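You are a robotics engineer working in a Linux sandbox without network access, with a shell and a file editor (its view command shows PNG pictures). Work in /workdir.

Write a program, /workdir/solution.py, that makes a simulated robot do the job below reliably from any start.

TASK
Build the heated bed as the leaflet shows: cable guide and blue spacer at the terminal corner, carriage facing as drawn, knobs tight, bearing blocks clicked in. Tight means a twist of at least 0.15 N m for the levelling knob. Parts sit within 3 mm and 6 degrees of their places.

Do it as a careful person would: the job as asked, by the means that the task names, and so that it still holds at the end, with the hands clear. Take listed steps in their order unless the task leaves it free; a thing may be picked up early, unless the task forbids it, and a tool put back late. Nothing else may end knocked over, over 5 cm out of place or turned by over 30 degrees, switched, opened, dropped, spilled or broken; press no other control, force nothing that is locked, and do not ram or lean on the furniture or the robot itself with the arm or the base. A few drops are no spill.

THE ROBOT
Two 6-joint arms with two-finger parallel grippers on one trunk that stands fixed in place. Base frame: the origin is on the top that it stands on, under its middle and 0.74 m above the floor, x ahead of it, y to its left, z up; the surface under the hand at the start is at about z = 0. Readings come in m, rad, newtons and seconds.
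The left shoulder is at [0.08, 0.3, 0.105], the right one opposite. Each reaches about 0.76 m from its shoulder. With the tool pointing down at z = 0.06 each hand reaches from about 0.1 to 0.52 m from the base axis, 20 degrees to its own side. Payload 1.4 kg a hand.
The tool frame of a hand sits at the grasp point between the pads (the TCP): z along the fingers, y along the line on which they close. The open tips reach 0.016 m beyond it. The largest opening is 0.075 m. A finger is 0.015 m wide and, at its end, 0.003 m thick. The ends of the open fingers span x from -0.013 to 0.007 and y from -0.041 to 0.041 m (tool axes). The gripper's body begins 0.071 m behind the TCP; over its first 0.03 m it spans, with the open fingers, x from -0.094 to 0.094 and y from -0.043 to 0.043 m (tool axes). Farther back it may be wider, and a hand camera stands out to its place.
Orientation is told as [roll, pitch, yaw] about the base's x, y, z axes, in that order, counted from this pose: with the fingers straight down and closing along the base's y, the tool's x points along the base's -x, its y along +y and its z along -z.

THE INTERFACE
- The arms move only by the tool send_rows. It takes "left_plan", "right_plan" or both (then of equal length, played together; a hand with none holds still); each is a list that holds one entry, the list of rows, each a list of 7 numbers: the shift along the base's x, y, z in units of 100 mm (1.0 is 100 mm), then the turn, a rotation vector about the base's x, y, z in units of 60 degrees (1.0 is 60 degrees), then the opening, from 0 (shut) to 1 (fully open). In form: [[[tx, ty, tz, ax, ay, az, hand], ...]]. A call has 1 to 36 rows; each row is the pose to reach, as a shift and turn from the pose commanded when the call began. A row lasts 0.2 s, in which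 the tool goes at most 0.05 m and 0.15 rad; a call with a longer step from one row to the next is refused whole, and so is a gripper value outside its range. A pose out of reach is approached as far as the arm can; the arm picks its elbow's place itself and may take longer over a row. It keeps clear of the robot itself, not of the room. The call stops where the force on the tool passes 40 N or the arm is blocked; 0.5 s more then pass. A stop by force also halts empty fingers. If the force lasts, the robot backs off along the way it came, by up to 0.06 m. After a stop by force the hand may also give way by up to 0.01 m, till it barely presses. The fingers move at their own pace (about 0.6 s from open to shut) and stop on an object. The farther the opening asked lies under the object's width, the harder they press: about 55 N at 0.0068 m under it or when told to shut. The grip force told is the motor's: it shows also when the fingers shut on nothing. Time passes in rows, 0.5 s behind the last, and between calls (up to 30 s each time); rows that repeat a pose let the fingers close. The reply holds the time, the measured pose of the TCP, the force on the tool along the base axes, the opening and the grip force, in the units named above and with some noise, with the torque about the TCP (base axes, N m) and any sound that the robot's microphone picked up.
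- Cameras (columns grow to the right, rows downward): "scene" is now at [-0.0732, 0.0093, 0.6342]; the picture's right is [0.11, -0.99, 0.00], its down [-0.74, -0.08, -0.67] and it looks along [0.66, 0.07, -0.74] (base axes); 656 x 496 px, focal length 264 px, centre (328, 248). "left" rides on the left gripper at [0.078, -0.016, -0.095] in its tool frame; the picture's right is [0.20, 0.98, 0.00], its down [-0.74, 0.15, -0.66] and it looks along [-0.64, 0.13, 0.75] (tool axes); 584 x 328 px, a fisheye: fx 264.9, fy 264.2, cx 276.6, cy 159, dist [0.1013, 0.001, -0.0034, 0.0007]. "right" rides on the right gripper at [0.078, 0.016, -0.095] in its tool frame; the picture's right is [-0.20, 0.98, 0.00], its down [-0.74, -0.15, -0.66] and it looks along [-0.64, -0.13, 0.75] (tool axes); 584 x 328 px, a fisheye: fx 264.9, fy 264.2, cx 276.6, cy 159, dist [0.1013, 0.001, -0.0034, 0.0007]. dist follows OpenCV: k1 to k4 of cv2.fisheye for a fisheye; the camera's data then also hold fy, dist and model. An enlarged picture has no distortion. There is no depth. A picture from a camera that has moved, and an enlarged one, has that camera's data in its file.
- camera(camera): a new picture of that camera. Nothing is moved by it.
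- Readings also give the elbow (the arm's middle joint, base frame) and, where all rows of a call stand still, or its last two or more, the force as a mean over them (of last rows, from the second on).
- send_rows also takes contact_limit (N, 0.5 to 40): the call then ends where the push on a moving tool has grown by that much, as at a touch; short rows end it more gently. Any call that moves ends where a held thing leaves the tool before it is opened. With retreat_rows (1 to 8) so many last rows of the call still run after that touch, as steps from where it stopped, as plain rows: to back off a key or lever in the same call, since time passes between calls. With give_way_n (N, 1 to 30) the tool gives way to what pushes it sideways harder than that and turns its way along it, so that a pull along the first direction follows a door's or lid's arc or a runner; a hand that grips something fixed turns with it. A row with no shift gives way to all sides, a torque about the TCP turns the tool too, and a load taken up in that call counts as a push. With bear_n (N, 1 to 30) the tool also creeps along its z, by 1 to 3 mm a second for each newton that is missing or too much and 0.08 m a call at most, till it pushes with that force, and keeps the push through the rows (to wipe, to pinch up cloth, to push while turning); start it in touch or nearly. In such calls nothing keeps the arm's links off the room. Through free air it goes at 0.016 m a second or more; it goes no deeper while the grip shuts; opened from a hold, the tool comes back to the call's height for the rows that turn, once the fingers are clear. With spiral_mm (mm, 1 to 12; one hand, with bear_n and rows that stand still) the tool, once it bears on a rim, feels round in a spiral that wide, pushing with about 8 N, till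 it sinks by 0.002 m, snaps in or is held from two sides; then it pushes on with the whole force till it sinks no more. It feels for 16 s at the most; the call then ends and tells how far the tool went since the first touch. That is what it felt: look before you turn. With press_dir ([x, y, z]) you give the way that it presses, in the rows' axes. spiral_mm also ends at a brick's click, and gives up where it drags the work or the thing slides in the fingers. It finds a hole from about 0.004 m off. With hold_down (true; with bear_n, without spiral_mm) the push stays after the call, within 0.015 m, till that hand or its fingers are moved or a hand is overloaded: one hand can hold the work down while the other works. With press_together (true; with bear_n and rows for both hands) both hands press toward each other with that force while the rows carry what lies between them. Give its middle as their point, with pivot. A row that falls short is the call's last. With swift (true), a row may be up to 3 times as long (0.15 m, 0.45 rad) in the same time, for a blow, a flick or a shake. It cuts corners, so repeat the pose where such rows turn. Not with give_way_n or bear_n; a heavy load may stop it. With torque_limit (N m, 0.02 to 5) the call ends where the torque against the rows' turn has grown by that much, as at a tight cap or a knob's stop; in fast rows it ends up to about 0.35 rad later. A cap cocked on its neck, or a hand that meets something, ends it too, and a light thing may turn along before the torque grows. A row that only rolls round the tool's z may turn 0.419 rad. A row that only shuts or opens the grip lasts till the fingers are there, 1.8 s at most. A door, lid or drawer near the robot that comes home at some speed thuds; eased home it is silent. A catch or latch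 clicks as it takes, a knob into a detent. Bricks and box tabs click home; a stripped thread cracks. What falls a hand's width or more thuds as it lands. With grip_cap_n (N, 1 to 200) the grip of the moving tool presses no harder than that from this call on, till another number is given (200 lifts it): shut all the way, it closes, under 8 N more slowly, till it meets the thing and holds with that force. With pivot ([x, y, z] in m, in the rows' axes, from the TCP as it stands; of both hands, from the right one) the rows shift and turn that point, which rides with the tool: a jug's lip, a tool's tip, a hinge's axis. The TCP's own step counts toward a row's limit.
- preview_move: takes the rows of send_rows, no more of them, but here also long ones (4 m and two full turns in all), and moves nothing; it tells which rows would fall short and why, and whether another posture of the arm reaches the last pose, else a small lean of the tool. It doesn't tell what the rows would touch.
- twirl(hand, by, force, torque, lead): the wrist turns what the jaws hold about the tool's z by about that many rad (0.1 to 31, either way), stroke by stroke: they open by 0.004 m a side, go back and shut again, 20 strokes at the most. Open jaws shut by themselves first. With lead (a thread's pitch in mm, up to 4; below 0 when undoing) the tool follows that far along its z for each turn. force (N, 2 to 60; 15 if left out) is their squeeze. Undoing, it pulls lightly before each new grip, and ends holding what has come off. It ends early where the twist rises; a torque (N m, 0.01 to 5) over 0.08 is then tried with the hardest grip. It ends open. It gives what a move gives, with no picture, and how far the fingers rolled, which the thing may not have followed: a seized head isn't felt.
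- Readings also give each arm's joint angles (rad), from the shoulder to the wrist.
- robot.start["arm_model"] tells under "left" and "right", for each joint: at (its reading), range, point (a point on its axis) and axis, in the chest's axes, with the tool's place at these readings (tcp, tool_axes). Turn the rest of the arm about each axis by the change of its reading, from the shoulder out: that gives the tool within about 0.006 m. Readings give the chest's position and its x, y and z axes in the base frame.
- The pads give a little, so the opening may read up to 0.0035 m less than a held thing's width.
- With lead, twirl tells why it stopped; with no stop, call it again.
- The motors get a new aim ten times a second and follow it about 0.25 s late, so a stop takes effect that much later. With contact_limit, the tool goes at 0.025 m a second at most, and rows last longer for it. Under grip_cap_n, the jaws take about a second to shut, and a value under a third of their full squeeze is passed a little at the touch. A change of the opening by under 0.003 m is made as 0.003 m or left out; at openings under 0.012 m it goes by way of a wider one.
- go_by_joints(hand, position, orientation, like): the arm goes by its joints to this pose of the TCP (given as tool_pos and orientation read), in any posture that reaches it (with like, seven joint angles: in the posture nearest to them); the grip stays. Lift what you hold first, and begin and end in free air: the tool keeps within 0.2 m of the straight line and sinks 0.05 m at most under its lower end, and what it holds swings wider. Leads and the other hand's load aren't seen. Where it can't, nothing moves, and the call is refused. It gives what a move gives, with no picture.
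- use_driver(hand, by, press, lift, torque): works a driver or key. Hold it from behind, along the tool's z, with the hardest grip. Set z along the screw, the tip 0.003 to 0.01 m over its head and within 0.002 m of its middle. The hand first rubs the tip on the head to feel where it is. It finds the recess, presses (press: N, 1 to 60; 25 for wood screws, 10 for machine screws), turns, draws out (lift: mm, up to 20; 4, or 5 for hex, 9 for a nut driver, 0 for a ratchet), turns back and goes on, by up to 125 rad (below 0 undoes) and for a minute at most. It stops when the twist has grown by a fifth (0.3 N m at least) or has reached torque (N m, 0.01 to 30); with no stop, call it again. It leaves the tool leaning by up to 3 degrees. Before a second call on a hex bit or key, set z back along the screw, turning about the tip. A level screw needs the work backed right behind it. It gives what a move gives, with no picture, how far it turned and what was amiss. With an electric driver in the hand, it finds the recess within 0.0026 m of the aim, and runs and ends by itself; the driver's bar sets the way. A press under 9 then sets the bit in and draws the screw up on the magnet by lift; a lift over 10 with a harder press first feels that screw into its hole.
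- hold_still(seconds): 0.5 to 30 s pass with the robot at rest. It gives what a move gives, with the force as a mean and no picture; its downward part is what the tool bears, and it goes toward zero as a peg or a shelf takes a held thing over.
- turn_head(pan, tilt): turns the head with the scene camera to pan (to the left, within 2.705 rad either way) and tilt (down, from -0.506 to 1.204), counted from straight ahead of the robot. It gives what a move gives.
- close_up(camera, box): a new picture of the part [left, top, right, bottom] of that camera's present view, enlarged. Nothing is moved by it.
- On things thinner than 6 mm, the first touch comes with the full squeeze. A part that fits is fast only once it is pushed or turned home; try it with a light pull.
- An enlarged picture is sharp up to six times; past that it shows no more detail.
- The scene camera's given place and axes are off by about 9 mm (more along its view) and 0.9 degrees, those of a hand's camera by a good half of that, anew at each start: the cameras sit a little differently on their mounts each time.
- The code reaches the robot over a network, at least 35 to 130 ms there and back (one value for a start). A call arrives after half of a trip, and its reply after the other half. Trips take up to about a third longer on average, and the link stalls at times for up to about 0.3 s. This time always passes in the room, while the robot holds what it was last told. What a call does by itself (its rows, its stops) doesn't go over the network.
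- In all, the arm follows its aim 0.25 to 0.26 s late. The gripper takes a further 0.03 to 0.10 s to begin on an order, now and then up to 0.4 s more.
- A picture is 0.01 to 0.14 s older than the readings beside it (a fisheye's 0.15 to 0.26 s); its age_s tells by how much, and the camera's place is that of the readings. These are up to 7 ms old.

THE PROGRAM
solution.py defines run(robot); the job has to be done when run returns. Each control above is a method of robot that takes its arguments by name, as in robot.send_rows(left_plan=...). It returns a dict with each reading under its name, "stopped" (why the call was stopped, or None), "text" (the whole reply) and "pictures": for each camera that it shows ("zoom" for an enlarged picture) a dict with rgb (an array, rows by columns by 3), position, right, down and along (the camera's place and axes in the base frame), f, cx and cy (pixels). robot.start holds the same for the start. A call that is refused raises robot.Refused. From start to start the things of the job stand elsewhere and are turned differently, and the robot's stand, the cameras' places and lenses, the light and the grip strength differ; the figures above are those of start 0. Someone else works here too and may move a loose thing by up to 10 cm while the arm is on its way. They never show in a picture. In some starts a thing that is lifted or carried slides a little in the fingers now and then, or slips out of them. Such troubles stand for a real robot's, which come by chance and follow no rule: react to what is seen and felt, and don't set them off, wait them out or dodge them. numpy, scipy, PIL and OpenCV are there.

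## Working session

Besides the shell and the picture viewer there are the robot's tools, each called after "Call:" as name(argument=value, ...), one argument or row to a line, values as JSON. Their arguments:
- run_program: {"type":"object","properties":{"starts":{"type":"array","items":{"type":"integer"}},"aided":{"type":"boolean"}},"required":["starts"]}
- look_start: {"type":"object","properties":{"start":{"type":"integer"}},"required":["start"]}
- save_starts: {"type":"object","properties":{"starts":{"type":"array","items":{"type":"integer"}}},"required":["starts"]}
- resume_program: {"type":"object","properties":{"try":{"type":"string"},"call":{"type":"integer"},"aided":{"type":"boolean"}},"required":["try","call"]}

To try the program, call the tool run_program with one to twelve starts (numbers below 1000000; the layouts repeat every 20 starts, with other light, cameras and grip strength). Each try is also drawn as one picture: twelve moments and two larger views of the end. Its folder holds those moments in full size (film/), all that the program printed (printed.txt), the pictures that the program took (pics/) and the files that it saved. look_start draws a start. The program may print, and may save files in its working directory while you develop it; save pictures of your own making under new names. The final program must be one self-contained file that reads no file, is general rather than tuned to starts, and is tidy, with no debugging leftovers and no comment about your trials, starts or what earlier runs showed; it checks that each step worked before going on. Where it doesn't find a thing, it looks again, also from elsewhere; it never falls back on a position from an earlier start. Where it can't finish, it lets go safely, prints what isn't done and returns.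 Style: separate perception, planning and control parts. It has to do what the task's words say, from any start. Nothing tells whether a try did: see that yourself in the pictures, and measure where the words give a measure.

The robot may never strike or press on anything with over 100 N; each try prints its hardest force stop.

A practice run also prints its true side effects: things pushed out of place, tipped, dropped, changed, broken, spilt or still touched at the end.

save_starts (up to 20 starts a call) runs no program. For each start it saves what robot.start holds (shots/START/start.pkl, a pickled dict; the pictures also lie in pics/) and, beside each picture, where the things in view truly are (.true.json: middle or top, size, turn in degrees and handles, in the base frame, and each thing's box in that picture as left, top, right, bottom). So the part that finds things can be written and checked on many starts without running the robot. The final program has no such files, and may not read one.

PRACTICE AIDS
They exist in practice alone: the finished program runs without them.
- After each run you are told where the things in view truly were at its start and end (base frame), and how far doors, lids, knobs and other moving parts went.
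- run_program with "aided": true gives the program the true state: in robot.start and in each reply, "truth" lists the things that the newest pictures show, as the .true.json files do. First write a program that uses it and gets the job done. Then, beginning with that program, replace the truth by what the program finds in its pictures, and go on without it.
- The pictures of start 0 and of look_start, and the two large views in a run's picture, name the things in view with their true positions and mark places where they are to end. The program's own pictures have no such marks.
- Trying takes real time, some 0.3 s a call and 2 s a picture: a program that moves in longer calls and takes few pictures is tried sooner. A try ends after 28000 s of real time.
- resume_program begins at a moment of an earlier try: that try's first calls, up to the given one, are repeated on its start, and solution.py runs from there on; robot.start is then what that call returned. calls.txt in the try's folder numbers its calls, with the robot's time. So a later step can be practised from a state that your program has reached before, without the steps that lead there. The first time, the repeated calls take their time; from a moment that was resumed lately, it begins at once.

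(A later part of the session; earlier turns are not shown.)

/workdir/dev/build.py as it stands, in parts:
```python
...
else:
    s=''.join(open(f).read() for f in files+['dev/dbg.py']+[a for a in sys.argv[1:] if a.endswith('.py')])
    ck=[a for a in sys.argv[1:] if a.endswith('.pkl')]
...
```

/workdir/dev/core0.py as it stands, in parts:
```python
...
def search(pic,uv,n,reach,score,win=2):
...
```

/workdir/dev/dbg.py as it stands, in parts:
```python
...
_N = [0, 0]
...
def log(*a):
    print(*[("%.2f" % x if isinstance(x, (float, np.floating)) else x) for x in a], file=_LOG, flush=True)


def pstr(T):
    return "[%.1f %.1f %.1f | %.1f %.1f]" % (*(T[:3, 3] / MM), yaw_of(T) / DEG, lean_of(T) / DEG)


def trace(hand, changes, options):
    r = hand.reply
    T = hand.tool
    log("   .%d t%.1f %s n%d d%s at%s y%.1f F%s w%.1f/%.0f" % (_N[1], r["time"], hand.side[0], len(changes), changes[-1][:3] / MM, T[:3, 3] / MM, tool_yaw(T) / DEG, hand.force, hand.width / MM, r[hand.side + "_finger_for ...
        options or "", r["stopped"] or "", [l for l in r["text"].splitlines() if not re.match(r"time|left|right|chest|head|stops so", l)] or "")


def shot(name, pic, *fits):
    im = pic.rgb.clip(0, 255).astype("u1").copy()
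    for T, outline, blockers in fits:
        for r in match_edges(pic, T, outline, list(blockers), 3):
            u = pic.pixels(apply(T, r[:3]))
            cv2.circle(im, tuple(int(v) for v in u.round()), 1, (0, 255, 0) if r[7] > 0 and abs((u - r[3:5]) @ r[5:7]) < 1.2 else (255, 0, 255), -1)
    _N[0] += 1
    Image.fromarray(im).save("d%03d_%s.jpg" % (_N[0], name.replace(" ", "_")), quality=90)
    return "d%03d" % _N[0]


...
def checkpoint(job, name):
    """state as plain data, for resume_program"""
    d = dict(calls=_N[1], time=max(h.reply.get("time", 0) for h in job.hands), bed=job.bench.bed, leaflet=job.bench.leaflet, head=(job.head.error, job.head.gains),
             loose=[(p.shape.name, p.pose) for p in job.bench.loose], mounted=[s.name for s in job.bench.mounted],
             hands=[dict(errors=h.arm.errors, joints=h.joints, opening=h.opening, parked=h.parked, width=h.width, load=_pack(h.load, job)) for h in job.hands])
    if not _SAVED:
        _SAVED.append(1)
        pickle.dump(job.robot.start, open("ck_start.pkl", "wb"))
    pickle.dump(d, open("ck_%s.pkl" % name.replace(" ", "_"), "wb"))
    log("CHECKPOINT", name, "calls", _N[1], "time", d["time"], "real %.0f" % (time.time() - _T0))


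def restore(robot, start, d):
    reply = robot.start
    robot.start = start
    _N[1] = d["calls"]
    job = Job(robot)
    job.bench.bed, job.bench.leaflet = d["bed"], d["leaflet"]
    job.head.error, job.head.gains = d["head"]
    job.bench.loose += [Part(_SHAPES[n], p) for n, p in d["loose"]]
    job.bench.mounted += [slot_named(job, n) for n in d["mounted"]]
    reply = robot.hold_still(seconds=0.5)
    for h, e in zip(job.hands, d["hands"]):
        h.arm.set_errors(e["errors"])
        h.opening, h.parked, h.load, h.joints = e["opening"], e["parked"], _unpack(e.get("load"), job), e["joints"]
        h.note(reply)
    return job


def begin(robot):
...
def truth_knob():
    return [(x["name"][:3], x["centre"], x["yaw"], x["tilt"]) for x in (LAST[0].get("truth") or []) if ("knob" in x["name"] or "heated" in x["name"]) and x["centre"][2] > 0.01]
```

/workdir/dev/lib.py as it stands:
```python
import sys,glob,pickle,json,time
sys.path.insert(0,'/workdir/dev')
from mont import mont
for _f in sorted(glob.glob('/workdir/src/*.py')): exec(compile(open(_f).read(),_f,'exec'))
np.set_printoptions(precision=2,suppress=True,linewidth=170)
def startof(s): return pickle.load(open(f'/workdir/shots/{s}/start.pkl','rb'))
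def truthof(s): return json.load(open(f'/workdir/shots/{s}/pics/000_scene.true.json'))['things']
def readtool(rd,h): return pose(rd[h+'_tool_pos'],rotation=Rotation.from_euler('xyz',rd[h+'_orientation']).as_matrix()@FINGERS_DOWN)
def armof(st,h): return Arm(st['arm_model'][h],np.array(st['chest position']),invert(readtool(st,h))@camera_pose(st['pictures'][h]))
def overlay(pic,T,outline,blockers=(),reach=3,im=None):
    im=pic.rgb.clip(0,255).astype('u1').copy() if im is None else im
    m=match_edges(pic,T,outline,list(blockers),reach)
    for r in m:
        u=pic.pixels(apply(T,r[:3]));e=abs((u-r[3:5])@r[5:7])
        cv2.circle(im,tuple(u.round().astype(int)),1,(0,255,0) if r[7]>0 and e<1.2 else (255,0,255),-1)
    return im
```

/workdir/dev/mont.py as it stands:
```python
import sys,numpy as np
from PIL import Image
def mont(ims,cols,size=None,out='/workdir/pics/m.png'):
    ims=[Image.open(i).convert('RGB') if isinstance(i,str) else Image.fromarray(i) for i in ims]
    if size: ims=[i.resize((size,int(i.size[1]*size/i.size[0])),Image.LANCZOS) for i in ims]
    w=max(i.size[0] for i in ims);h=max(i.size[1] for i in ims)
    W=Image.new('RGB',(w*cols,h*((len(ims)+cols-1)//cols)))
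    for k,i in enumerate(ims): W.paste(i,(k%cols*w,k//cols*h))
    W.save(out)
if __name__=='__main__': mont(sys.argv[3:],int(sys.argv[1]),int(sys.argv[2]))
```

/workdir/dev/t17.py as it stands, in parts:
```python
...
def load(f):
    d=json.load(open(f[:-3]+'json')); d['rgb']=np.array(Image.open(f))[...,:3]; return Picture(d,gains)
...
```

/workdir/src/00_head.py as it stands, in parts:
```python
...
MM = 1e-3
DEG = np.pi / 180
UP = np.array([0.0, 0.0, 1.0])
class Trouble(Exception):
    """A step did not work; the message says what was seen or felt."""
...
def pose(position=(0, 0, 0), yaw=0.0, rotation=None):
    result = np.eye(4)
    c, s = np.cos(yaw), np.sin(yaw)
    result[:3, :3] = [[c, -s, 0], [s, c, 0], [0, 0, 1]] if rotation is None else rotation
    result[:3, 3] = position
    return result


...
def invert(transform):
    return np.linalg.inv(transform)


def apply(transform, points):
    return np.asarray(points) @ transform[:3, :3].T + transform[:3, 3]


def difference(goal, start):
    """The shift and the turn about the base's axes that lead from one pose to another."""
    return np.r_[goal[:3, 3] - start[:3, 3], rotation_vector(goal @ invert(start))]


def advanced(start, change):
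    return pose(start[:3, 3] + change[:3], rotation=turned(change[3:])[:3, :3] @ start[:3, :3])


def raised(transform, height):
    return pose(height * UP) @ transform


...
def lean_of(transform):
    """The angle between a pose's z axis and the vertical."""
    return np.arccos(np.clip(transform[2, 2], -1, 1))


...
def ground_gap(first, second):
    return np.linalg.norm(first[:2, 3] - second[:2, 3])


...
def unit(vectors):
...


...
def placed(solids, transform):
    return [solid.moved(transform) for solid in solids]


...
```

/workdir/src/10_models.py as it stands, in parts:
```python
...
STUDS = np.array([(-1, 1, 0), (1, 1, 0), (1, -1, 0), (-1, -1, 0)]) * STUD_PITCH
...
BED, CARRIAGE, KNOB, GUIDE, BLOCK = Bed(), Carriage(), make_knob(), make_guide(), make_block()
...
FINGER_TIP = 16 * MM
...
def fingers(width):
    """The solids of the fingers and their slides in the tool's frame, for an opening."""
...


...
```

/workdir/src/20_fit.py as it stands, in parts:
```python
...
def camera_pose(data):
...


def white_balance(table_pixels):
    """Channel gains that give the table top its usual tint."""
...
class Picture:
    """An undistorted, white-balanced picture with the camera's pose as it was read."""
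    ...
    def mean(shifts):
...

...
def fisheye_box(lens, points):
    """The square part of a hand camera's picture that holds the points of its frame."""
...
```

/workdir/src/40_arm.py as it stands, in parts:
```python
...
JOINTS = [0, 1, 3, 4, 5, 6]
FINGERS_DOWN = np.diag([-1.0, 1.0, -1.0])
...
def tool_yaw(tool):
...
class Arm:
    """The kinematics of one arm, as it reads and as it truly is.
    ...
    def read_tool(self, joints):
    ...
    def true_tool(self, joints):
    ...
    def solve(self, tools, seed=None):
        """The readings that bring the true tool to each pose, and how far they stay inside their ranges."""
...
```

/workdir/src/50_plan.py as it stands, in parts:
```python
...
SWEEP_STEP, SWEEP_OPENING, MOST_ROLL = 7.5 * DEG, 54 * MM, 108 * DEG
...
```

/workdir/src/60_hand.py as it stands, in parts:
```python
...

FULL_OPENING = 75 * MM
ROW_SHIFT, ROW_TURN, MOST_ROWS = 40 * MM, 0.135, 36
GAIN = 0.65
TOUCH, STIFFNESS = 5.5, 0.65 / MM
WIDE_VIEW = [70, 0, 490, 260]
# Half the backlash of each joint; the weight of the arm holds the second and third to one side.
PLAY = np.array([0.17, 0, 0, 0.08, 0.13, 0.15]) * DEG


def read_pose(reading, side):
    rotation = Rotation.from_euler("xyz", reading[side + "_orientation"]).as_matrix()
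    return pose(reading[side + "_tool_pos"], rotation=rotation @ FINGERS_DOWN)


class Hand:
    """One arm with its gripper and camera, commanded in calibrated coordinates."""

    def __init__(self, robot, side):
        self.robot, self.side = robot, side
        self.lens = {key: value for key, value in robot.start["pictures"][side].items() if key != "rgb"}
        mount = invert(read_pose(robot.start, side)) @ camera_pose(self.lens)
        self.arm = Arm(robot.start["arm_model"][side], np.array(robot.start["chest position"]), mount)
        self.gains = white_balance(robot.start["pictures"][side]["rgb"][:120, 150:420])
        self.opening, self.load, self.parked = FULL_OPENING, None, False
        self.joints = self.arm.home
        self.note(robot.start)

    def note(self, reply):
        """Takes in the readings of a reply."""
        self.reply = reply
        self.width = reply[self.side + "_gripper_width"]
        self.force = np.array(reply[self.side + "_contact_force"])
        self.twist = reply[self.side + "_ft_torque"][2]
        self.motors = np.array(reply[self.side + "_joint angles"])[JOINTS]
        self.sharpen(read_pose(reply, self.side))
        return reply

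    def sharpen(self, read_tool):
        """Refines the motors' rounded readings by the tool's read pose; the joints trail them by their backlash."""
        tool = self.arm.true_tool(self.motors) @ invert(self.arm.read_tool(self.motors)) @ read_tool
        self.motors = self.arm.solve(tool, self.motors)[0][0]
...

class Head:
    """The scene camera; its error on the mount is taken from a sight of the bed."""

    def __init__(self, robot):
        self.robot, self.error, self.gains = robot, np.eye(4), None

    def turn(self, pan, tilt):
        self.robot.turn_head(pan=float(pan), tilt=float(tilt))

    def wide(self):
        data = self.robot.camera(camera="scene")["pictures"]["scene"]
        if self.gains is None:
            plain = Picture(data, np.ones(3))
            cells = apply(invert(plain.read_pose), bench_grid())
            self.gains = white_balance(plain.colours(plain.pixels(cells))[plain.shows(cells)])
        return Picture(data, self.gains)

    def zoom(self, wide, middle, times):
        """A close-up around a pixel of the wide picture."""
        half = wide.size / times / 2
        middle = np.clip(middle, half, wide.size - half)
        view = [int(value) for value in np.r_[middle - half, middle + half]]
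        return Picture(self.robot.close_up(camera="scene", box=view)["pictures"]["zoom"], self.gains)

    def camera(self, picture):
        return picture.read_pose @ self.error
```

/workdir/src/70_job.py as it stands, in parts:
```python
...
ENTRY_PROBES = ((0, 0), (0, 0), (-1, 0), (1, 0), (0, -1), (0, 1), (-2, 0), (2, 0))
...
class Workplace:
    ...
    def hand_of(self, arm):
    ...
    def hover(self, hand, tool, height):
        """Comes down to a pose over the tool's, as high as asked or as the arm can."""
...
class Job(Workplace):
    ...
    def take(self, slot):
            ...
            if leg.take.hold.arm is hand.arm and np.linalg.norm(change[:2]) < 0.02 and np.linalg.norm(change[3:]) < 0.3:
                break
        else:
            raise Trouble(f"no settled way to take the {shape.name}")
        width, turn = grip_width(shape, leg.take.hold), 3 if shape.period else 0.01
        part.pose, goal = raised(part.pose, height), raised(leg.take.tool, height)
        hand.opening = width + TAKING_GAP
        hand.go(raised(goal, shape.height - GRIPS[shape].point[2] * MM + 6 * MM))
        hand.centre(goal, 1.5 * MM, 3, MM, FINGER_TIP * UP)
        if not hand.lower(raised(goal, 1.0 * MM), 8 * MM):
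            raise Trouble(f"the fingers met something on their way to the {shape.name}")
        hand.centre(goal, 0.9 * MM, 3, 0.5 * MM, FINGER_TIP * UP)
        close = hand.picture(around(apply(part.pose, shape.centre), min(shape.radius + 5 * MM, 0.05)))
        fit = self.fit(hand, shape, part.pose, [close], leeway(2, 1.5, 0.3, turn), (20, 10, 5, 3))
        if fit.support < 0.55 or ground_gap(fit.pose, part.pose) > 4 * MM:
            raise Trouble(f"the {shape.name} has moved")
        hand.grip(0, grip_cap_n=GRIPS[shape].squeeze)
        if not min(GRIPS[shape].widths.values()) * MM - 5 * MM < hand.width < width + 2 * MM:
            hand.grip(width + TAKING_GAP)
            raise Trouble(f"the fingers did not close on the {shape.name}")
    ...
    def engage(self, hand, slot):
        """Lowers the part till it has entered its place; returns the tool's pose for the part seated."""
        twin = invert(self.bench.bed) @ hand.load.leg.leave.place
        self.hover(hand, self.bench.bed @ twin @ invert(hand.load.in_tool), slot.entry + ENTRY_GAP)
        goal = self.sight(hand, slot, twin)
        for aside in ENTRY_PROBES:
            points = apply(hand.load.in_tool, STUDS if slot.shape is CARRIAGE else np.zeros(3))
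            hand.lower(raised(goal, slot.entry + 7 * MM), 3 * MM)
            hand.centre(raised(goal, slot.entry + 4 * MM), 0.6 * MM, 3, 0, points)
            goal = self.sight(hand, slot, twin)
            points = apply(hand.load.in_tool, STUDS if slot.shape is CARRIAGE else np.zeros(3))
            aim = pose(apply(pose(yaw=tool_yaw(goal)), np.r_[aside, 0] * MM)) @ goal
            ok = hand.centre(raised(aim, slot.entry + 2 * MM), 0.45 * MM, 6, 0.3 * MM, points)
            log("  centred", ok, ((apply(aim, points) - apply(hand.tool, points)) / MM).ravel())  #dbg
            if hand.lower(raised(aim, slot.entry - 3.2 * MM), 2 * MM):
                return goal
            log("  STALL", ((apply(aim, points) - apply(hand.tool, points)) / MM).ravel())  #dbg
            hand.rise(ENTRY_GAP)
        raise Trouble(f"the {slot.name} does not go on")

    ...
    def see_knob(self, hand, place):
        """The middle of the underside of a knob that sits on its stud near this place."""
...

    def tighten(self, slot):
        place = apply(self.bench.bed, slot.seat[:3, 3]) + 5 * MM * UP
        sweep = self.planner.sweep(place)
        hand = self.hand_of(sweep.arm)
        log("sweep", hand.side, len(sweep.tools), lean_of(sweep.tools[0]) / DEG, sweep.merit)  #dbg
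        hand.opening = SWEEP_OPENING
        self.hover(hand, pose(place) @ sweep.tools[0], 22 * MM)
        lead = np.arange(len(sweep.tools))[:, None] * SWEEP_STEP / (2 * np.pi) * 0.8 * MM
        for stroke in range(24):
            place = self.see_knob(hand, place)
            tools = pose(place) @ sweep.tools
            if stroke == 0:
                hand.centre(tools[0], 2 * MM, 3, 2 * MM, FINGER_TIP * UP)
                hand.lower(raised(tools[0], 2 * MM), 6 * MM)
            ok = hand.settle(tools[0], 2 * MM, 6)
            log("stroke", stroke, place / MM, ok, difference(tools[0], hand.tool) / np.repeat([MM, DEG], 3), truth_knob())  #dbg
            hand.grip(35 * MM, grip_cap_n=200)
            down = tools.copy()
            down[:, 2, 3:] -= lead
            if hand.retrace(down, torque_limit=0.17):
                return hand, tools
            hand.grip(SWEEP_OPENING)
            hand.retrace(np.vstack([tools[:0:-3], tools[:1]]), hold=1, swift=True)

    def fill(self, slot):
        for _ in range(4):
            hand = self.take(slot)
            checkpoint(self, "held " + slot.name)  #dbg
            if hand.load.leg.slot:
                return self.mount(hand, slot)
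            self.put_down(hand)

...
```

```bash
cd /workdir; cat > dev/t19.py <<'EOF'
from lib import *
for run in ('028_start0','028_start21','028_start42'):
    data,_,_=pickle.load(open(f'/workdir/runs/{run}/fr.pkl','rb'))
    for side in ('right','left'):
        D=[d for d in data if d['side']==side]
        A=np.array([d['aim'] for d in D]);M=np.array([d['motors'] for d in D]);lag=(A-M)/DEG
        mv=np.vstack([np.zeros(6),np.diff(M,axis=0)])/DEG
        for b in range(3):
            sl=slice(32*b+1,32*b+16)
            out=[]
            for j in range(6):
                l,m=lag[sl,j],mv[sl,j]
                p,n=l[m>1],l[m<-1]
                out.append('%5.2f+-%4.2f(%4.2f)'%((p.mean()+n.mean())/2,(p.mean()-n.mean())/2,np.r_[p-p.mean(),n-n.mean()].std()))
            print(run[4:],side[0],b,*out)
data,_,_=pickle.load(open(f'/workdir/runs/028_start0/fr.pkl','rb'))
for d,e in zip(data[:31],data[1:32]): print(e['hold'],(e['motors']-d['motors'])/DEG,(e['aim']-e['motors'])/DEG,e['F'],e['T'])
EOF
cd dev; python3 t19.py
```

```text
start0 r 0 -0.04+-0.29(0.12) -0.15+-0.68(0.12) -0.07+-0.35(0.08) -0.09+-0.57(0.09) -0.07+-0.46(0.13)  0.00+-0.31(0.12)
start0 r 1 -0.04+-0.26(0.08) -0.27+-0.76(0.22)  0.09+-0.30(0.45) -0.15+-0.50(0.30) -0.01+-0.49(0.11)  0.01+-0.41(0.12)
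start0 r 2 -0.05+-0.22(0.10) -0.14+-0.50(0.18) -0.15+-0.52(0.08) -0.03+-0.62(0.13) -0.11+-0.51(0.10) -0.00+-0.38(0.15)
start0 l 0 -0.10+-0.23(0.11) -0.06+-0.68(0.10) -0.03+-0.50(0.19) -0.10+-0.68(0.14) -0.14+-0.65(0.06) -0.08+-0.40(0.12)
start0 l 1 -0.07+-0.23(0.06) -0.44+-0.67(0.20)  0.03+-0.22(0.62) -0.13+-0.35(0.34) -0.04+-0.63(0.08) -0.09+-0.38(0.11)
start0 l 2 -0.06+-0.26(0.09) -0.10+-0.55(0.10) -0.08+-0.51(0.10)  0.03+-0.69(0.18)  0.04+-0.66(0.13) -0.10+-0.43(0.16)
start21 r 0 -0.05+-0.30(0.11) -0.19+-0.76(0.15) -0.13+-0.56(0.15) -0.04+-0.57(0.18) -0.05+-0.48(0.11) -0.01+-0.32(0.15)
start21 r 1 -0.01+-0.25(0.07) -0.30+-0.85(0.35)  0.21+-0.12(0.36) -0.22+-0.47(0.27) -0.01+-0.49(0.10) -0.04+-0.38(0.10)
start21 r 2 -0.07+-0.27(0.15) -0.27+-0.56(0.09) -0.04+-0.59(0.11)  0.04+-0.54(0.11) -0.07+-0.51(0.14) -0.02+-0.40(0.15)
start21 l 0 -0.02+-0.27(0.06) -0.15+-0.75(0.10) -0.08+-0.39(0.17)  0.00+-0.65(0.20)  0.04+-0.47(0.09) -0.04+-0.43(0.08)
start21 l 1  0.05+-0.25(0.04)  0.15+-0.89(0.34) -0.82+-0.09(0.47)  0.44+-0.52(0.35)  0.15+-0.48(0.14)  0.02+-0.49(0.07)
start21 l 2  0.02+-0.27(0.07)  0.04+-0.52(0.12) -0.29+-0.52(0.06)  0.10+-0.65(0.13)  0.11+-0.54(0.12)  0.08+-0.43(0.13)
start42 r 0 -0.04+-0.28(0.08) -0.16+-0.68(0.16)  0.15+-0.44(0.08) -0.12+-0.55(0.18)  0.03+-0.60(0.11)  0.01+-0.27(0.13)
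start42 r 1 -0.04+-0.26(0.09) -0.12+-0.83(0.46) -0.13+-0.49(0.70)  0.09+-0.47(0.49) -0.04+-0.62(0.15) -0.03+-0.45(0.14)
start42 r 2  0.02+-0.26(0.15) -0.14+-0.51(0.12) -0.08+-0.54(0.17)  0.11+-0.53(0.15)  0.01+-0.71(0.10)  0.06+-0.37(0.13)
start42 l 0 -0.05+-0.17(0.14) -0.11+-0.70(0.12)  0.03+-0.57(0.21) -0.12+-0.61(0.13) -0.10+-0.69(0.16)  0.06+-0.38(0.20)
start42 l 1 -0.07+-0.25(0.11) -0.03+-0.93(0.20) -0.08+-0.02(0.65) -0.02+-0.57(0.41) -0.05+-0.68(0.16) -0.06+-0.43(0.13)
start42 l 2 -0.13+-0.23(0.17) -0.00+-0.54(0.11) -0.15+-0.52(0.18) -0.04+-0.63(0.11) -0.06+-0.64(0.14) -0.10+-0.36(0.14)
0 [-0.1   1.94 -1.52  5.85 -2.32 -1.99] [-0.07  0.42 -0.37  0.38 -0.4  -0.33] [-3.9  0.3 -1.5] [-0.05, -0.07, 0.01]
3 [  3.45  -3.18   2.66 -13.73   6.21   2.9 ] [ 0.27 -0.73  0.21 -0.63  0.45  0.21] [ 1.6 -0.6  0.7] [0.05, 0.04, 0.01]
0 [-5.34  1.63 -1.18  5.63 -8.92 -3.6 ] [-0.36  0.67 -0.58  0.55 -0.54 -0.23] [-2.2  0.6 -1.6] [-0.02, -0.13, -0.01]
3 [-1.35 -2.79  2.65 -1.7   4.79 16.8 ] [-0.53 -0.75  0.35 -0.53  0.3   0.29] [ 4.2 -0.1  2.5] [0.04, 0.02, 0.05]
0 [ 8.5   2.51 -0.97 -0.11 -4.33 -0.21] [ 0.07  0.44 -0.35 -0.47 -0.57  0.18] [-4.3 -1.6 -1.9] [-0.06, 0.01, 0.03]
3 [-4.95 -3.62  0.39  7.07  6.46 -1.01] [-0.33 -0.81 -0.09  0.45  0.2  -0.39] [2.4 0.9 0.1] [0.04, -0.04, -0.03]
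0 [ -5.85   1.74  -1.05 -10.3    0.46  -2.16] [-0.19  0.75 -0.35 -0.68  0.2  -0.16] [-2.9  1.5  0.4] [-0.01, 0.1, -0.06]
3 [ 6.18 -0.55  2.42  5.83 -1.49 -2.89] [ 0.27 -0.84  0.27  0.64 -0.4  -0.26] [ 3.9 -0.9  0.5] [-0.02, -0.04, -0.05]
0 [-4.71  3.27 -0.67  4.67 -4.76  0.79] [-0.36  0.36 -0.31  0.42 -0.75  0.43] [-0.7  1.  -0.3] [-0.09, 0.02, 0.04]
3 [ 0.05 -4.7   0.56  1.03  9.88 -8.96] [ 0.11 -0.84  0.5   0.58  0.32 -0.52] [ 3.5 -0.2  1.4] [0.04, -0.03, -0.05]
0 [ 0.85 -0.51 -0.66 -0.92 -0.11 -5.73] [ 0.25 -0.93 -0.51 -0.77 -0.22 -0.5 ] [-0.8 -0.1 -1.6] [-0.04, 0.09, 0.0]
3 [ -0.22   3.5    0.52   2.71 -10.58   5.15] [-0.23  0.63  0.25  0.42 -0.6   0.36] [-0.4  0.7  0.2] [-0.02, -0.07, 0.03]
0 [  7.51   0.01  -1.1  -13.78   7.12  13.08] [ 0.41 -1.11 -0.38 -0.82  0.64  0.39] [-2.6 -0.3 -4.1] [-0.01, -0.01, 0.03]
3 [ -0.2    2.15  -0.1    2.24   1.77 -20.78] [-0.2   0.44  0.29  0.47  0.39 -0.06] [-0.3  0.9  1. ] [0.05, -0.02, -0.01]
0 [-3.92 -1.64 -0.73  4.16 -3.44  8.29] [-0.21 -1.   -0.27  0.38 -0.47  0.31] [-0.9  0.5 -3.3] [-0.07, -0.01, 0.06]
0 [ 0.17  0.05 -0.12  0.48  0.23  0.74] [-0.13 -0.81 -0.44  0.4  -0.2   0.37] [-0.3  0.4 -2.3] [-0.03, -0.05, 0.05]
0 [ 0.13  0.05 -0.1   0.18  0.1   0.7 ] [-0.01 -0.6  -0.64  0.72  0.2   0.47] [-0.5 -1.2 -1.9] [0.07, -0.08, 0.07]
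0 [ 0.02 -0.03 -0.34  0.67  0.29  0.87] [ 0.22 -0.33 -0.6   0.55  0.41  0.4 ] [-1.9 -0.7 -1.6] [0.04, -0.07, 0.05]
0 [ 0.28 -0.06  0.04  0.18  0.68  0.79] [ 0.19 -0.02 -0.93  0.87  0.23  0.41] [ 1.3 -0.1 -1. ] [0.1, -0.04, 0.09]
0 [ 0.11  0.16 -0.71  0.98  0.22  0.91] [ 0.33  0.07 -0.53  0.39  0.51  0.3 ] [-2.9 -0.2 -1.7] [0.02, -0.06, 0.03]
0 [ 0.47  0.02 -0.28  0.34  0.71  0.64] [ 0.1   0.31 -0.54  0.55  0.29  0.46] [-3.5 -0.1 -2.4] [0.04, -0.06, 0.06]
0 [ 0.09 -0.03 -0.04  0.24  0.16  0.89] [ 0.26  0.59 -0.8   0.81  0.63  0.37] [-2.6 -1.3 -1.7] [0.05, -0.05, 0.02]
0 [ 0.45  0.18 -0.47  0.68  0.74  0.68] [ 0.06  0.66 -0.63  0.63  0.39  0.49] [-3.8 -0.8 -2. ] [0.04, -0.03, 0.07]
0 [-0.13  0.02  0.05 -0.02 -0.08 -0.13] [-0.06  0.39 -0.37  0.15 -0.03 -0.18] [-3.7 -0.5 -1.1] [0.01, -0.02, -0.03]
0 [-0.17  0.    0.01 -0.03 -0.42 -0.57] [-0.14  0.14 -0.09 -0.32 -0.12 -0.41] [-0.4  0.9 -0.7] [0.01, -0.01, -0.05]
0 [-0.1  -0.08  0.11 -0.31 -0.15 -0.9 ] [-0.29 -0.04  0.1  -0.51 -0.47 -0.31] [0.9 0.2 0.6] [-0.05, 0.01, -0.05]
0 [-0.2  -0.07  0.43 -0.81 -0.35 -0.71] [-0.34 -0.22 -0.03 -0.2  -0.61 -0.4 ] [5.  1.1 3.5] [-0.07, 0.05, -0.09]
0 [-0.21  0.11 -0.12 -0.1  -0.45 -0.78] [-0.38 -0.57  0.39 -0.6  -0.67 -0.42] [3.5 0.9 1.1] [-0.07, 0.1, -0.08]
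0 [-0.31 -0.06  0.17 -0.39 -0.66 -0.71] [-0.31 -0.77  0.52 -0.71 -0.51 -0.51] [7.4 0.6 3.2] [0.0, 0.1, -0.08]
0 [-0.27 -0.2   0.49 -0.83 -0.31 -1.  ] [-0.3  -0.81  0.34 -0.39 -0.7  -0.31] [2.9 0.8 1.1] [0.0, 0.03, -0.05]
0 [-0.35 -0.2   0.42 -0.41 -0.74 -0.74] [-0.2  -0.86  0.21 -0.47 -0.46 -0.37] [-0.5  1.2  0.1] [0.03, 0.0, -0.05]
```

```bash
cd /workdir; cat > dev/t20.py <<'EOF'
from lib import *
import collections
for run in ('028_start0','028_start21','028_start42'):
    data,_,_=pickle.load(open(f'/workdir/runs/{run}/fr.pkl','rb'))
    for i,d in enumerate(data):
        x=[l for l in d['text'].splitlines() if not re.match(r"time|left|right|chest|head|stops so", l)]
        if x: print(run,i,x,d['st'],d['aim']/DEG,(d['aim']-d['motors'])/DEG)
data,_,_=pickle.load(open(f'/workdir/runs/028_start0/fr.pkl','rb'))
for d,e in zip(data[32:47],data[33:48]): print(e['aim']/DEG,(e['motors']-d['motors'])/DEG,(e['aim']-e['motors'])/DEG,e['F'])
EOF
cd dev; python3 t20.py | cut -c1-330
```

```text
[ 3.98 42.36 43.26 73.12 88.   -5.5 ] [ 3.6  -2.42  3.98 -6.15 -1.74 -5.19] [ 0.18 -1.05 -0.07 -0.48 -0.57 -0.38] [9.1 0.3 1.4]
[ 2.3  43.29 39.82 70.58 86.2  -2.37] [-1.16  0.34 -2.99 -2.66 -1.79  2.26] [-0.34 -0.46 -0.51 -0.36 -0.57  0.5 ] [-0.5  0.5 -1.1]
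[-4.73 46.93 39.7  82.09 92.46 -2.07] [-7.2   2.38 -0.74 10.74  5.21  0.47] [-0.16  0.79  0.09  0.41  0.47  0.33] [-1.5  0.8  1. ]
[ 4.41 46.92 43.13 75.95 90.69 -9.11] [ 8.69  0.42  2.6  -4.62 -0.91 -6.12] [ 0.28  0.36  0.94 -1.1  -0.38 -0.6 ] [-2.6 -1.1  0.6]
[ 5.96 43.81 38.71 71.66 86.12  7.89] [ 1.56 -2.   -3.2  -5.12 -4.74 15.82] [ 0.27 -0.75 -0.29 -0.28 -0.21  0.59] [11.4  0.1  3.5]
[ 2.38 42.89 39.66 77.22 92.63 -1.32] [-3.06 -0.95  0.4   4.8   5.77 -8.29] [-0.25 -0.71  0.26  0.49  0.54 -0.34] [2.8 1.2 0.9]
[ 1.04 48.58 42.46 76.33 89.17 -3.97] [-1.21  4.76  2.79 -0.17 -2.52 -2.62] [-0.37  0.22  0.28 -0.24 -0.4  -0.37] [-10.4  -0.1  -4.1]
[-4.68 43.49 38.92 75.51 87.    2.3 ] [-5.75 -3.56 -2.9  -0.86 -2.11  5.44] [-0.34 -1.31 -0.37 -0.19 -0.46  0.46] [ 0.5  0.3 -0.8]
[ 5.66 48.06 42.98 82.63 91.55 12.53] [ 9.88  2.77  3.19  6.67  3.63 10.18] [0.12 0.48 0.5  0.25 0.46 0.51] [-11.5  -2.   -4.3]
[  2.28  45.86  37.27  78.3   85.4  -11.02] [ -2.95  -0.87  -4.86  -3.7   -5.07 -22.63] [-0.32 -0.84 -0.35 -0.38 -0.62 -0.41] [ 1.7 -0.5 -0.3]
[  0.07  48.14  39.01  82.79  90.41 -10.53] [-2.14  0.87  1.29  3.93  3.96  0.03] [-0.38  0.57  0.1   0.18  0.43  0.06] [-10.2   0.7  -4.8]
[ 5.58 45.07 39.01 84.04 83.99  7.01] [ 5.03 -1.49  0.3   0.9  -5.28 17.36] [ 0.1  -1.01 -0.2   0.52 -0.71  0.24] [4.4 0.8 0.3]
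[-3.74 45.   38.51 83.94 88.24 14.24] [-9.   -0.05 -1.22  0.55  3.05  7.27] [-0.22 -1.03  0.51 -0.12  0.49  0.2 ] [ 3.4 -0.3  0.7]
[ 1.5  47.41 40.82 75.43 88.32 13.23] [ 4.66  0.92  1.59 -7.35  0.25 -0.71] [ 0.37  0.45  1.24 -1.29  0.33 -0.1 ] [-1.   0.6  1.4]
[ 0.   45.86 40.65 78.48 90.   -0.  ] [ -0.91  -0.31   1.32   1.34   1.51 -13.  ] [-0.22 -0.79 -0.25  0.43  0.49 -0.33] [ 0.   1.3 -0.6]
```

```bash
cd /workdir; python3 - <<'EOF'
p='src/60_hand.py'; s=open(p).read()
a=s.index("FULL_OPENING ="); b=s.index("class Head:")
new='''FULL_OPENING = 75 * MM
ROW_SHIFT, ROW_TURN, MOST_ROWS = 40 * MM, 0.142, 36
TOUCH = 5.5
WIDE_VIEW = [70, 0, 490, 260]
# Half the backlash of each joint; the weight of the arm holds the second and third to one side.
PLAY = np.array([0.17, 0, 0, 0.08, 0.13, 0.15]) * DEG
# How far each motor trails its command through friction, and how much more for each metre of reach.
DRAG, DRAG_BY_REACH = np.array([[0.26, 0.27, 0.48, 0.58, 0.55, 0.38], [0, 1.25, 0, 0, 0, 0]]) * DEG


def read_pose(reading, side):
    rotation = Rotation.from_euler("xyz", reading[side + "_orientation"]).as_matrix()
    return pose(reading[side + "_tool_pos"], rotation=rotation @ FINGERS_DOWN)


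class Hand:
    """One arm with its gripper and camera, commanded in calibrated coordinates.

    Three sets of angles are kept: the aim that the motors were given, the motors
    as they read, and the joints, which follow the motors with some backlash.
    """

    def __init__(self, robot, side):
        self.robot, self.side = robot, side
        self.lens = {key: value for key, value in robot.start["pictures"][side].items() if key != "rgb"}
        mount = invert(read_pose(robot.start, side)) @ camera_pose(self.lens)
        self.arm = Arm(robot.start["arm_model"][side], np.array(robot.start["chest position"]), mount)
        self.gains = white_balance(robot.start["pictures"][side]["rgb"][:120, 150:420])
        self.opening, self.load, self.parked = FULL_OPENING, None, False
        self.joints, self.sag = self.arm.home, np.zeros(6)
        self.note(robot.start)
        self.aim = self.motors

    def note(self, reply):
        """Takes in the readings of a reply."""
        self.reply = reply
        self.width = reply[self.side + "_gripper_width"]
        self.force = np.array(reply[self.side + "_contact_force"])
        self.twist = reply[self.side + "_ft_torque"][2]
        self.motors = np.array(reply[self.side + "_joint angles"])[JOINTS]
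        self.sharpen(read_pose(reply, self.side))

    def sharpen(self, read_tool):
        """Refines the motors' rounded readings by the tool's read pose."""
        tool = self.arm.true_tool(self.motors) @ invert(self.arm.read_tool(self.motors)) @ read_tool
        self.motors = self.arm.solve(tool, self.motors)[0][0]
        self.joints = np.clip(self.joints, self.motors - PLAY, self.motors + PLAY)

    @property
    def tool(self):
        return self.arm.true_tool(self.joints)

    @property
    def camera(self):
        return self.tool @ self.arm.mount

    def own_solids(self):
        """The fingers in the camera's frame."""
        return placed(fingers(self.width), invert(self.arm.mount))

    def picture(self, points=None):
        """The wide view, or a close-up of points on the bench, taken while the arm is at rest."""
        view = WIDE_VIEW if points is None else fisheye_box(self.lens, apply(invert(self.camera), points))
        for _ in range(3):
            before = self.tool
            picture = Picture(self.robot.close_up(camera=self.side, box=view)["pictures"]["zoom"], self.gains)
            self.sharpen(picture.read_pose @ invert(self.arm.read_mount))
            if np.linalg.norm(difference(self.tool, before)[:3]) < 0.4 * MM:
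                break
        return picture

    def rows(self, aims):
        start = self.arm.read_tool(self.aim)
        changes = [difference(tool, start) for tool in self.arm.read_tool(np.array(aims))]
        return {self.side + "_plan": [[[*map(float, change / np.repeat([0.1, 60 * DEG], 3)), self.opening / FULL_OPENING]
                                       for change in changes]]}

    def send(self, aims, **options):
        """Sends one row for each aim; returns why the call was stopped, if it was."""
        reply = self.robot.send_rows(**self.rows(aims), **options)
        self.note(reply)
        self.aim = self.motors if reply["stopped"] else aims[-1]
        trace(self, aims, options)  #dbg
        return reply["stopped"]

    def permits(self, postures):
        """Whether the robot would let the arm go through these postures."""
        ahead = np.r_[postures[0][0], self.arm.home[1:5], postures[0][5]]
        try:
            text = self.robot.preview_move(**self.rows([*np.linspace(self.aim, ahead, 4)[1:], *postures]))["text"]
        except self.robot.Refused:
            return False
        short = re.search(r"fall short: row ([\\d, ]+)", text)
        log("      preview", pstr(self.arm.true_tool(postures[-1])), text[:150])  #dbg
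        return not short or max(map(int, re.findall(r"\\d+", short[1]))) <= 3

    def drag(self, joints):
        return DRAG + DRAG_BY_REACH * ground_gap(self.arm.read_tool(joints), pose(self.arm.foot))

    def next_aim(self, aim, joints, target):
        """The aim that takes the joints on to a target.

        It leads each joint by its backlash and friction.  On a short way, where
        that lead is already there, the joint sticks and is pushed harder.
        """
        way, band = target - joints, PLAY + self.drag(target)
        sense, short = np.sign(way) * (abs(way) > 0.03 * DEG), abs(way).max() < 2.5 * DEG
        led = target + self.sag + sense * band * np.where(abs(way) < 0.5 * DEG, 0.8, 1)
        pushed = aim + 0.65 * way
        if short:
            return np.where(sense * (led - pushed) > 0, led, pushed)
        return np.where(sense, led, np.clip(pushed, led - band, led + band))

    def follow(self, path, hold=0, pace=1.0, **options):
        """Moves along rows of joint angles; returns why it was stopped, if it was."""
        aims = [self.aim]
        for joints, target in zip([self.joints, *path], path):
            line = np.linspace(aims[-1], self.next_aim(aims[-1], joints, target), 9)
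            probe = self.arm.read_tool(line)
            steps = np.array([difference(b, a) for a, b in zip(probe, probe[1:])])
            longest = np.maximum(np.linalg.norm(steps[:, :3], axis=1) / ROW_SHIFT,
                                 np.linalg.norm(steps[:, 3:], axis=1) / ROW_TURN).max()
            aims += list(np.linspace(line[0], line[-1], 2 + int(8 * longest / pace))[1:])
        aims += aims[-1:] * hold
        for first in range(1, len(aims), MOST_ROWS):
            stopped = self.send(aims[first:first + MOST_ROWS], **options)
            if stopped:
                return stopped
        self.sag += 0.5 * (abs(target - joints) > 2 * DEG) * (target - self.joints)
        return None

    def move(self, path, **options):
        """Moves along rows of joint angles, where nothing should be met."""
        stopped = self.follow(path, **options)
        if stopped:
            raise Trouble(f"the {self.side} hand was stopped: {stopped}")

    def shift(self, change, **options):
        """Moves the tool by a shift and a turn."""
        count = 1 + int(np.linalg.norm(change[:3]) / (25 * MM))
        tools = [advanced(self.tool, change * share) for share in np.arange(1, count + 1) / count]
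        self.move(self.arm.solve(tools, self.joints)[0], **options)

    def go(self, goal, **options):
        """Moves straight to a pose near by."""
        self.shift(difference(goal, self.tool), **options)

    def rise(self, height):
        """Lifts the tool straight up by at least most of the height."""
        goal = raised(self.tool, height)
        for _ in range(3):
            if difference(goal, self.tool)[2] > 4 * MM:
                self.go(goal)

    def centre(self, goal, tolerance, calls, points=FINGER_TIP * UP, slack=np.inf):
        """Brings points of the tool over their goals, and to within slack of their height; returns whether they are."""
        for call in range(calls + 1):
            miss = difference(goal, self.tool)
            aside = np.linalg.norm((apply(goal, points) - apply(self.tool, points))[..., :2], axis=-1).max()
            if abs(miss[2]) < slack or miss[2] < 0 and self.force[2] > TOUCH:
                miss[2] = 0
            if aside < tolerance and not miss[2] or call == calls:
                return aside < tolerance and not miss[2]
            self.shift(miss)

    def lower(self, goal, step, push=TOUCH, play=0.0):
        """Sinks in steps to the goal, keeping over it within play; returns False if the tool bears on something before."""
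        for _ in range(40):
            miss = difference(goal, self.tool)
            if miss[2] > -0.7 * MM:
                return True
            if self.force[2] > push:
                break
            aside = miss[:2] - unit(miss[:2]) * min(play, np.linalg.norm(miss[:2]))
            self.shift(np.r_[aside, max(-step, min(miss[2], -1.5 * MM)), miss[3:]])
        return False

    def relax(self):
        """Aims the motors at where they are, so that the tool presses on nothing."""
        self.send(list(np.linspace(self.aim, self.motors + self.sag, 3)[1:]))

    def grip(self, opening, **options):
        """Sets the fingers' opening and waits for them."""
        self.opening = float(np.clip(opening, 0, FULL_OPENING))
        self.send([self.aim], **options)


'''
open(p,'w').write(s[:a]+new+s[b:])

p='src/70_job.py'; s=open(p).read()
s=s.replace("hand.centre(goal, 1.5 * MM, 3, MM, FINGER_TIP * UP)","hand.centre(goal, 2 * MM, 3)").replace("hand.centre(goal, 0.9 * MM, 3, 0.5 * MM, FINGER_TIP * UP)","hand.centre(goal, 1.0 * MM, 3, slack=1.5 * MM)")
s=s.replace('''            hand.lower(raised(goal, slot.entry + 7 * MM), 3 * MM)
            hand.centre(raised(goal, slot.entry + 4 * MM), 0.6 * MM, 3, 0, points)
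''','''            hand.go(raised(goal, slot.entry + 4 * MM), hold=1)
''').replace('''        for aside in ENTRY_PROBES:
            points = apply(hand.load.in_tool, STUDS if slot.shape is CARRIAGE else np.zeros(3))
''','''        for aside in ENTRY_PROBES:
''').replace("hand.centre(raised(aim, slot.entry + 2 * MM), 0.45 * MM, 6, 0.3 * MM, points)","hand.centre(raised(aim, slot.entry + 2.5 * MM), 0.45 * MM, 6, points, 1.5 * MM)")
a=s.index("    def tighten("); b=s.index("    def fill(")
s=s[:a]+'''    def tighten(self, slot):
        place = apply(self.bench.bed, slot.seat[:3, 3]) + 5 * MM * UP
        sweep = self.planner.sweep(place)
        hand = self.hand_of(sweep.arm)
        log("sweep", hand.side, len(sweep.tools), lean_of(sweep.tools[0]) / DEG, sweep.merit)  #dbg
        hand.opening = SWEEP_OPENING
        self.hover(hand, pose(place) @ sweep.tools[0], 20 * MM)
        home = None
        for stroke in range(24):
            place = self.see_knob(hand, place)
            home = place if home is None else np.r_[home[:2], place[2] - 0.8 * MM * len(sweep.tools) * SWEEP_STEP / (2 * np.pi)]
            tools = pose(place) @ sweep.tools
            if stroke == 0:
                hand.centre(tools[0], 2 * MM, 3)
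            ok = hand.centre(tools[0], 2 * MM, 6, slack=2 * MM)
            log("stroke", stroke, place / MM, ok, difference(tools[0], hand.tool) / np.repeat([MM, DEG], 3), truth_knob())  #dbg
            hand.grip(35 * MM, grip_cap_n=200)
            stroke = tools.copy()
            stroke[:, :3, 3] += np.linspace(hand.tool[:3, 3] - tools[0, :3, 3], home - place, len(tools))
            if hand.follow(hand.arm.solve(stroke[1:])[0], torque_limit=0.17):
                return hand, tools
            hand.grip(SWEEP_OPENING)
            hand.move(hand.arm.solve(tools[::3])[0][::-1], hold=1, pace=3, swift=True)

'''+s[b:]
open(p,'w').write(s)

p='dev/dbg.py'; s=open(p).read()
a=s.index("def trace("); b=s.index("def shot(")
s=s[:a]+'''def trace(hand, aims, options):
    r = hand.reply
    T = hand.tool
    log("   .%d t%.1f %s n%d lag%s at%s y%.1f F%s w%.1f/%.0f" % (_N[1], r["time"], hand.side[0], len(aims), ((hand.aim - hand.motors) / DEG).round(1), (T[:3, 3] / MM).round(1), tool_yaw(T) / DEG, hand.force, hand.width / MM, r[hand.side + "_finger_force"]), "Tz%.2f" % r[hand.side + "_ft_torque"][2],
        options or "", (r["stopped"] or "")[:90], [l for l in r["text"].splitlines() if not re.match(r"time|left|right|chest|head|stops so|stopped", l)] or "")


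'''+s[b:]
s=s.replace('dict(errors=h.arm.errors, ','dict(errors=h.arm.errors, aim=h.aim, sag=h.sag, ')
s=s.replace('''        h.note(reply)
    return job''','''        h.note(reply)
        h.aim, h.sag = e["aim"], e["sag"]
    return job''')
open(p,'w').write(s)
EOF
cat > dev/x3.py <<'EOF'


def run(robot):
    job = begin(robot)
    try:
        for step in job.steps()[:5]:
            for slot in step:
                if slot.name not in [s.name for s in job.bench.mounted]:
                    job.fill(slot)
                    checkpoint(job, slot.name)
                    if slot.shape is KNOB:
                        job.tighten(slot)
                        checkpoint(job, "knob stop")
                        return
    except Exception:
        log(traceback.format_exc())
        print("failed")
EOF
python3 dev/build.py dev/x3.py
```

```text
1968 lines
```

Call:
run_program(
  starts=[0],
  aided=true,
)

```text
start 0: the program ran to its end; ended at 94 s after 90 calls; force stops 0; side effects: none; picture: runs/029_start0/film.png
truly, at the start (base frame, m): heated bed middle [0.337, 0.079, 0.017], turned -98.0 degrees; cable guide middle [0.261, -0.076, 0.009], turned -102.0 degrees; short spacer middle [0.184, -0.162, 0.007], turned -26.0 degrees; tall spacer middle [0.236, -0.205, 0.009], turned 34.0 degrees; tall spacer middle [0.212, -0.121, 0.009], turned -67.0 degrees; tall spacer middle [0.301, -0.198, 0.009], turned 10.0 degrees; bed carriage middle [0.301, 0.373, 0.014], turned 91.0 degrees; levelling knob middle [0.306, -0.289, 0.007], turned -72.0 degrees; levelling knob middle [0.456, -0.113, 0.007], turned -100.0 degrees; levelling knob middle [0.389, -0.098, 0.007], turned -151.0 degrees; levelling knob middle [0.384, -0.204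, 0.007], turned 29.0 degrees; bearing block middle [0.496, -0.182, 0.013], turned 165.0 degrees; bearing block middle [0.563, -0.173, 0.013], turned 79.0 degrees; bearing block middle [0.61, -0.293, 0.013], turned 43.0 degrees; leaflet middle [0.619, 0.09, 0.133], turned -90.0 degrees
truly, at the end (base frame, m): heated bed middle [0.337, 0.079, 0.017], turned -98.0 degrees; short spacer middle [0.199, -0.225, 0.007], turned -20.0 degrees; tall spacer middle [0.236, -0.205, 0.009], turned 34.0 degrees; tall spacer middle [0.212, -0.121, 0.009], turned -67.0 degrees; bed carriage middle [0.301, 0.373, 0.014], turned 91.0 degrees; levelling knob middle [0.306, -0.289, 0.007], turned -72.0 degrees; levelling knob middle [0.456, -0.113, 0.007], turned -100.0 degrees; levelling knob middle [0.389, -0.098, 0.007], turned -151.0 degrees; bearing block middle [0.496, -0.182, 0.013], turned 165.0 degrees; bearing block middle [0.563, -0.173, 0.013], turned 79.0 degrees; bearing block middle [0.61, -0.293, 0.013], turned 43.0 degrees; filament guide middle [0.235, -0.802, 0.045], turned -90.0 degrees; spool roller middle [0.235, -0.854, 0.02], turned 0.0 degrees; roller rest middle [0.235, -0.86, 0.011], turned -90.0 degrees
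failed
```

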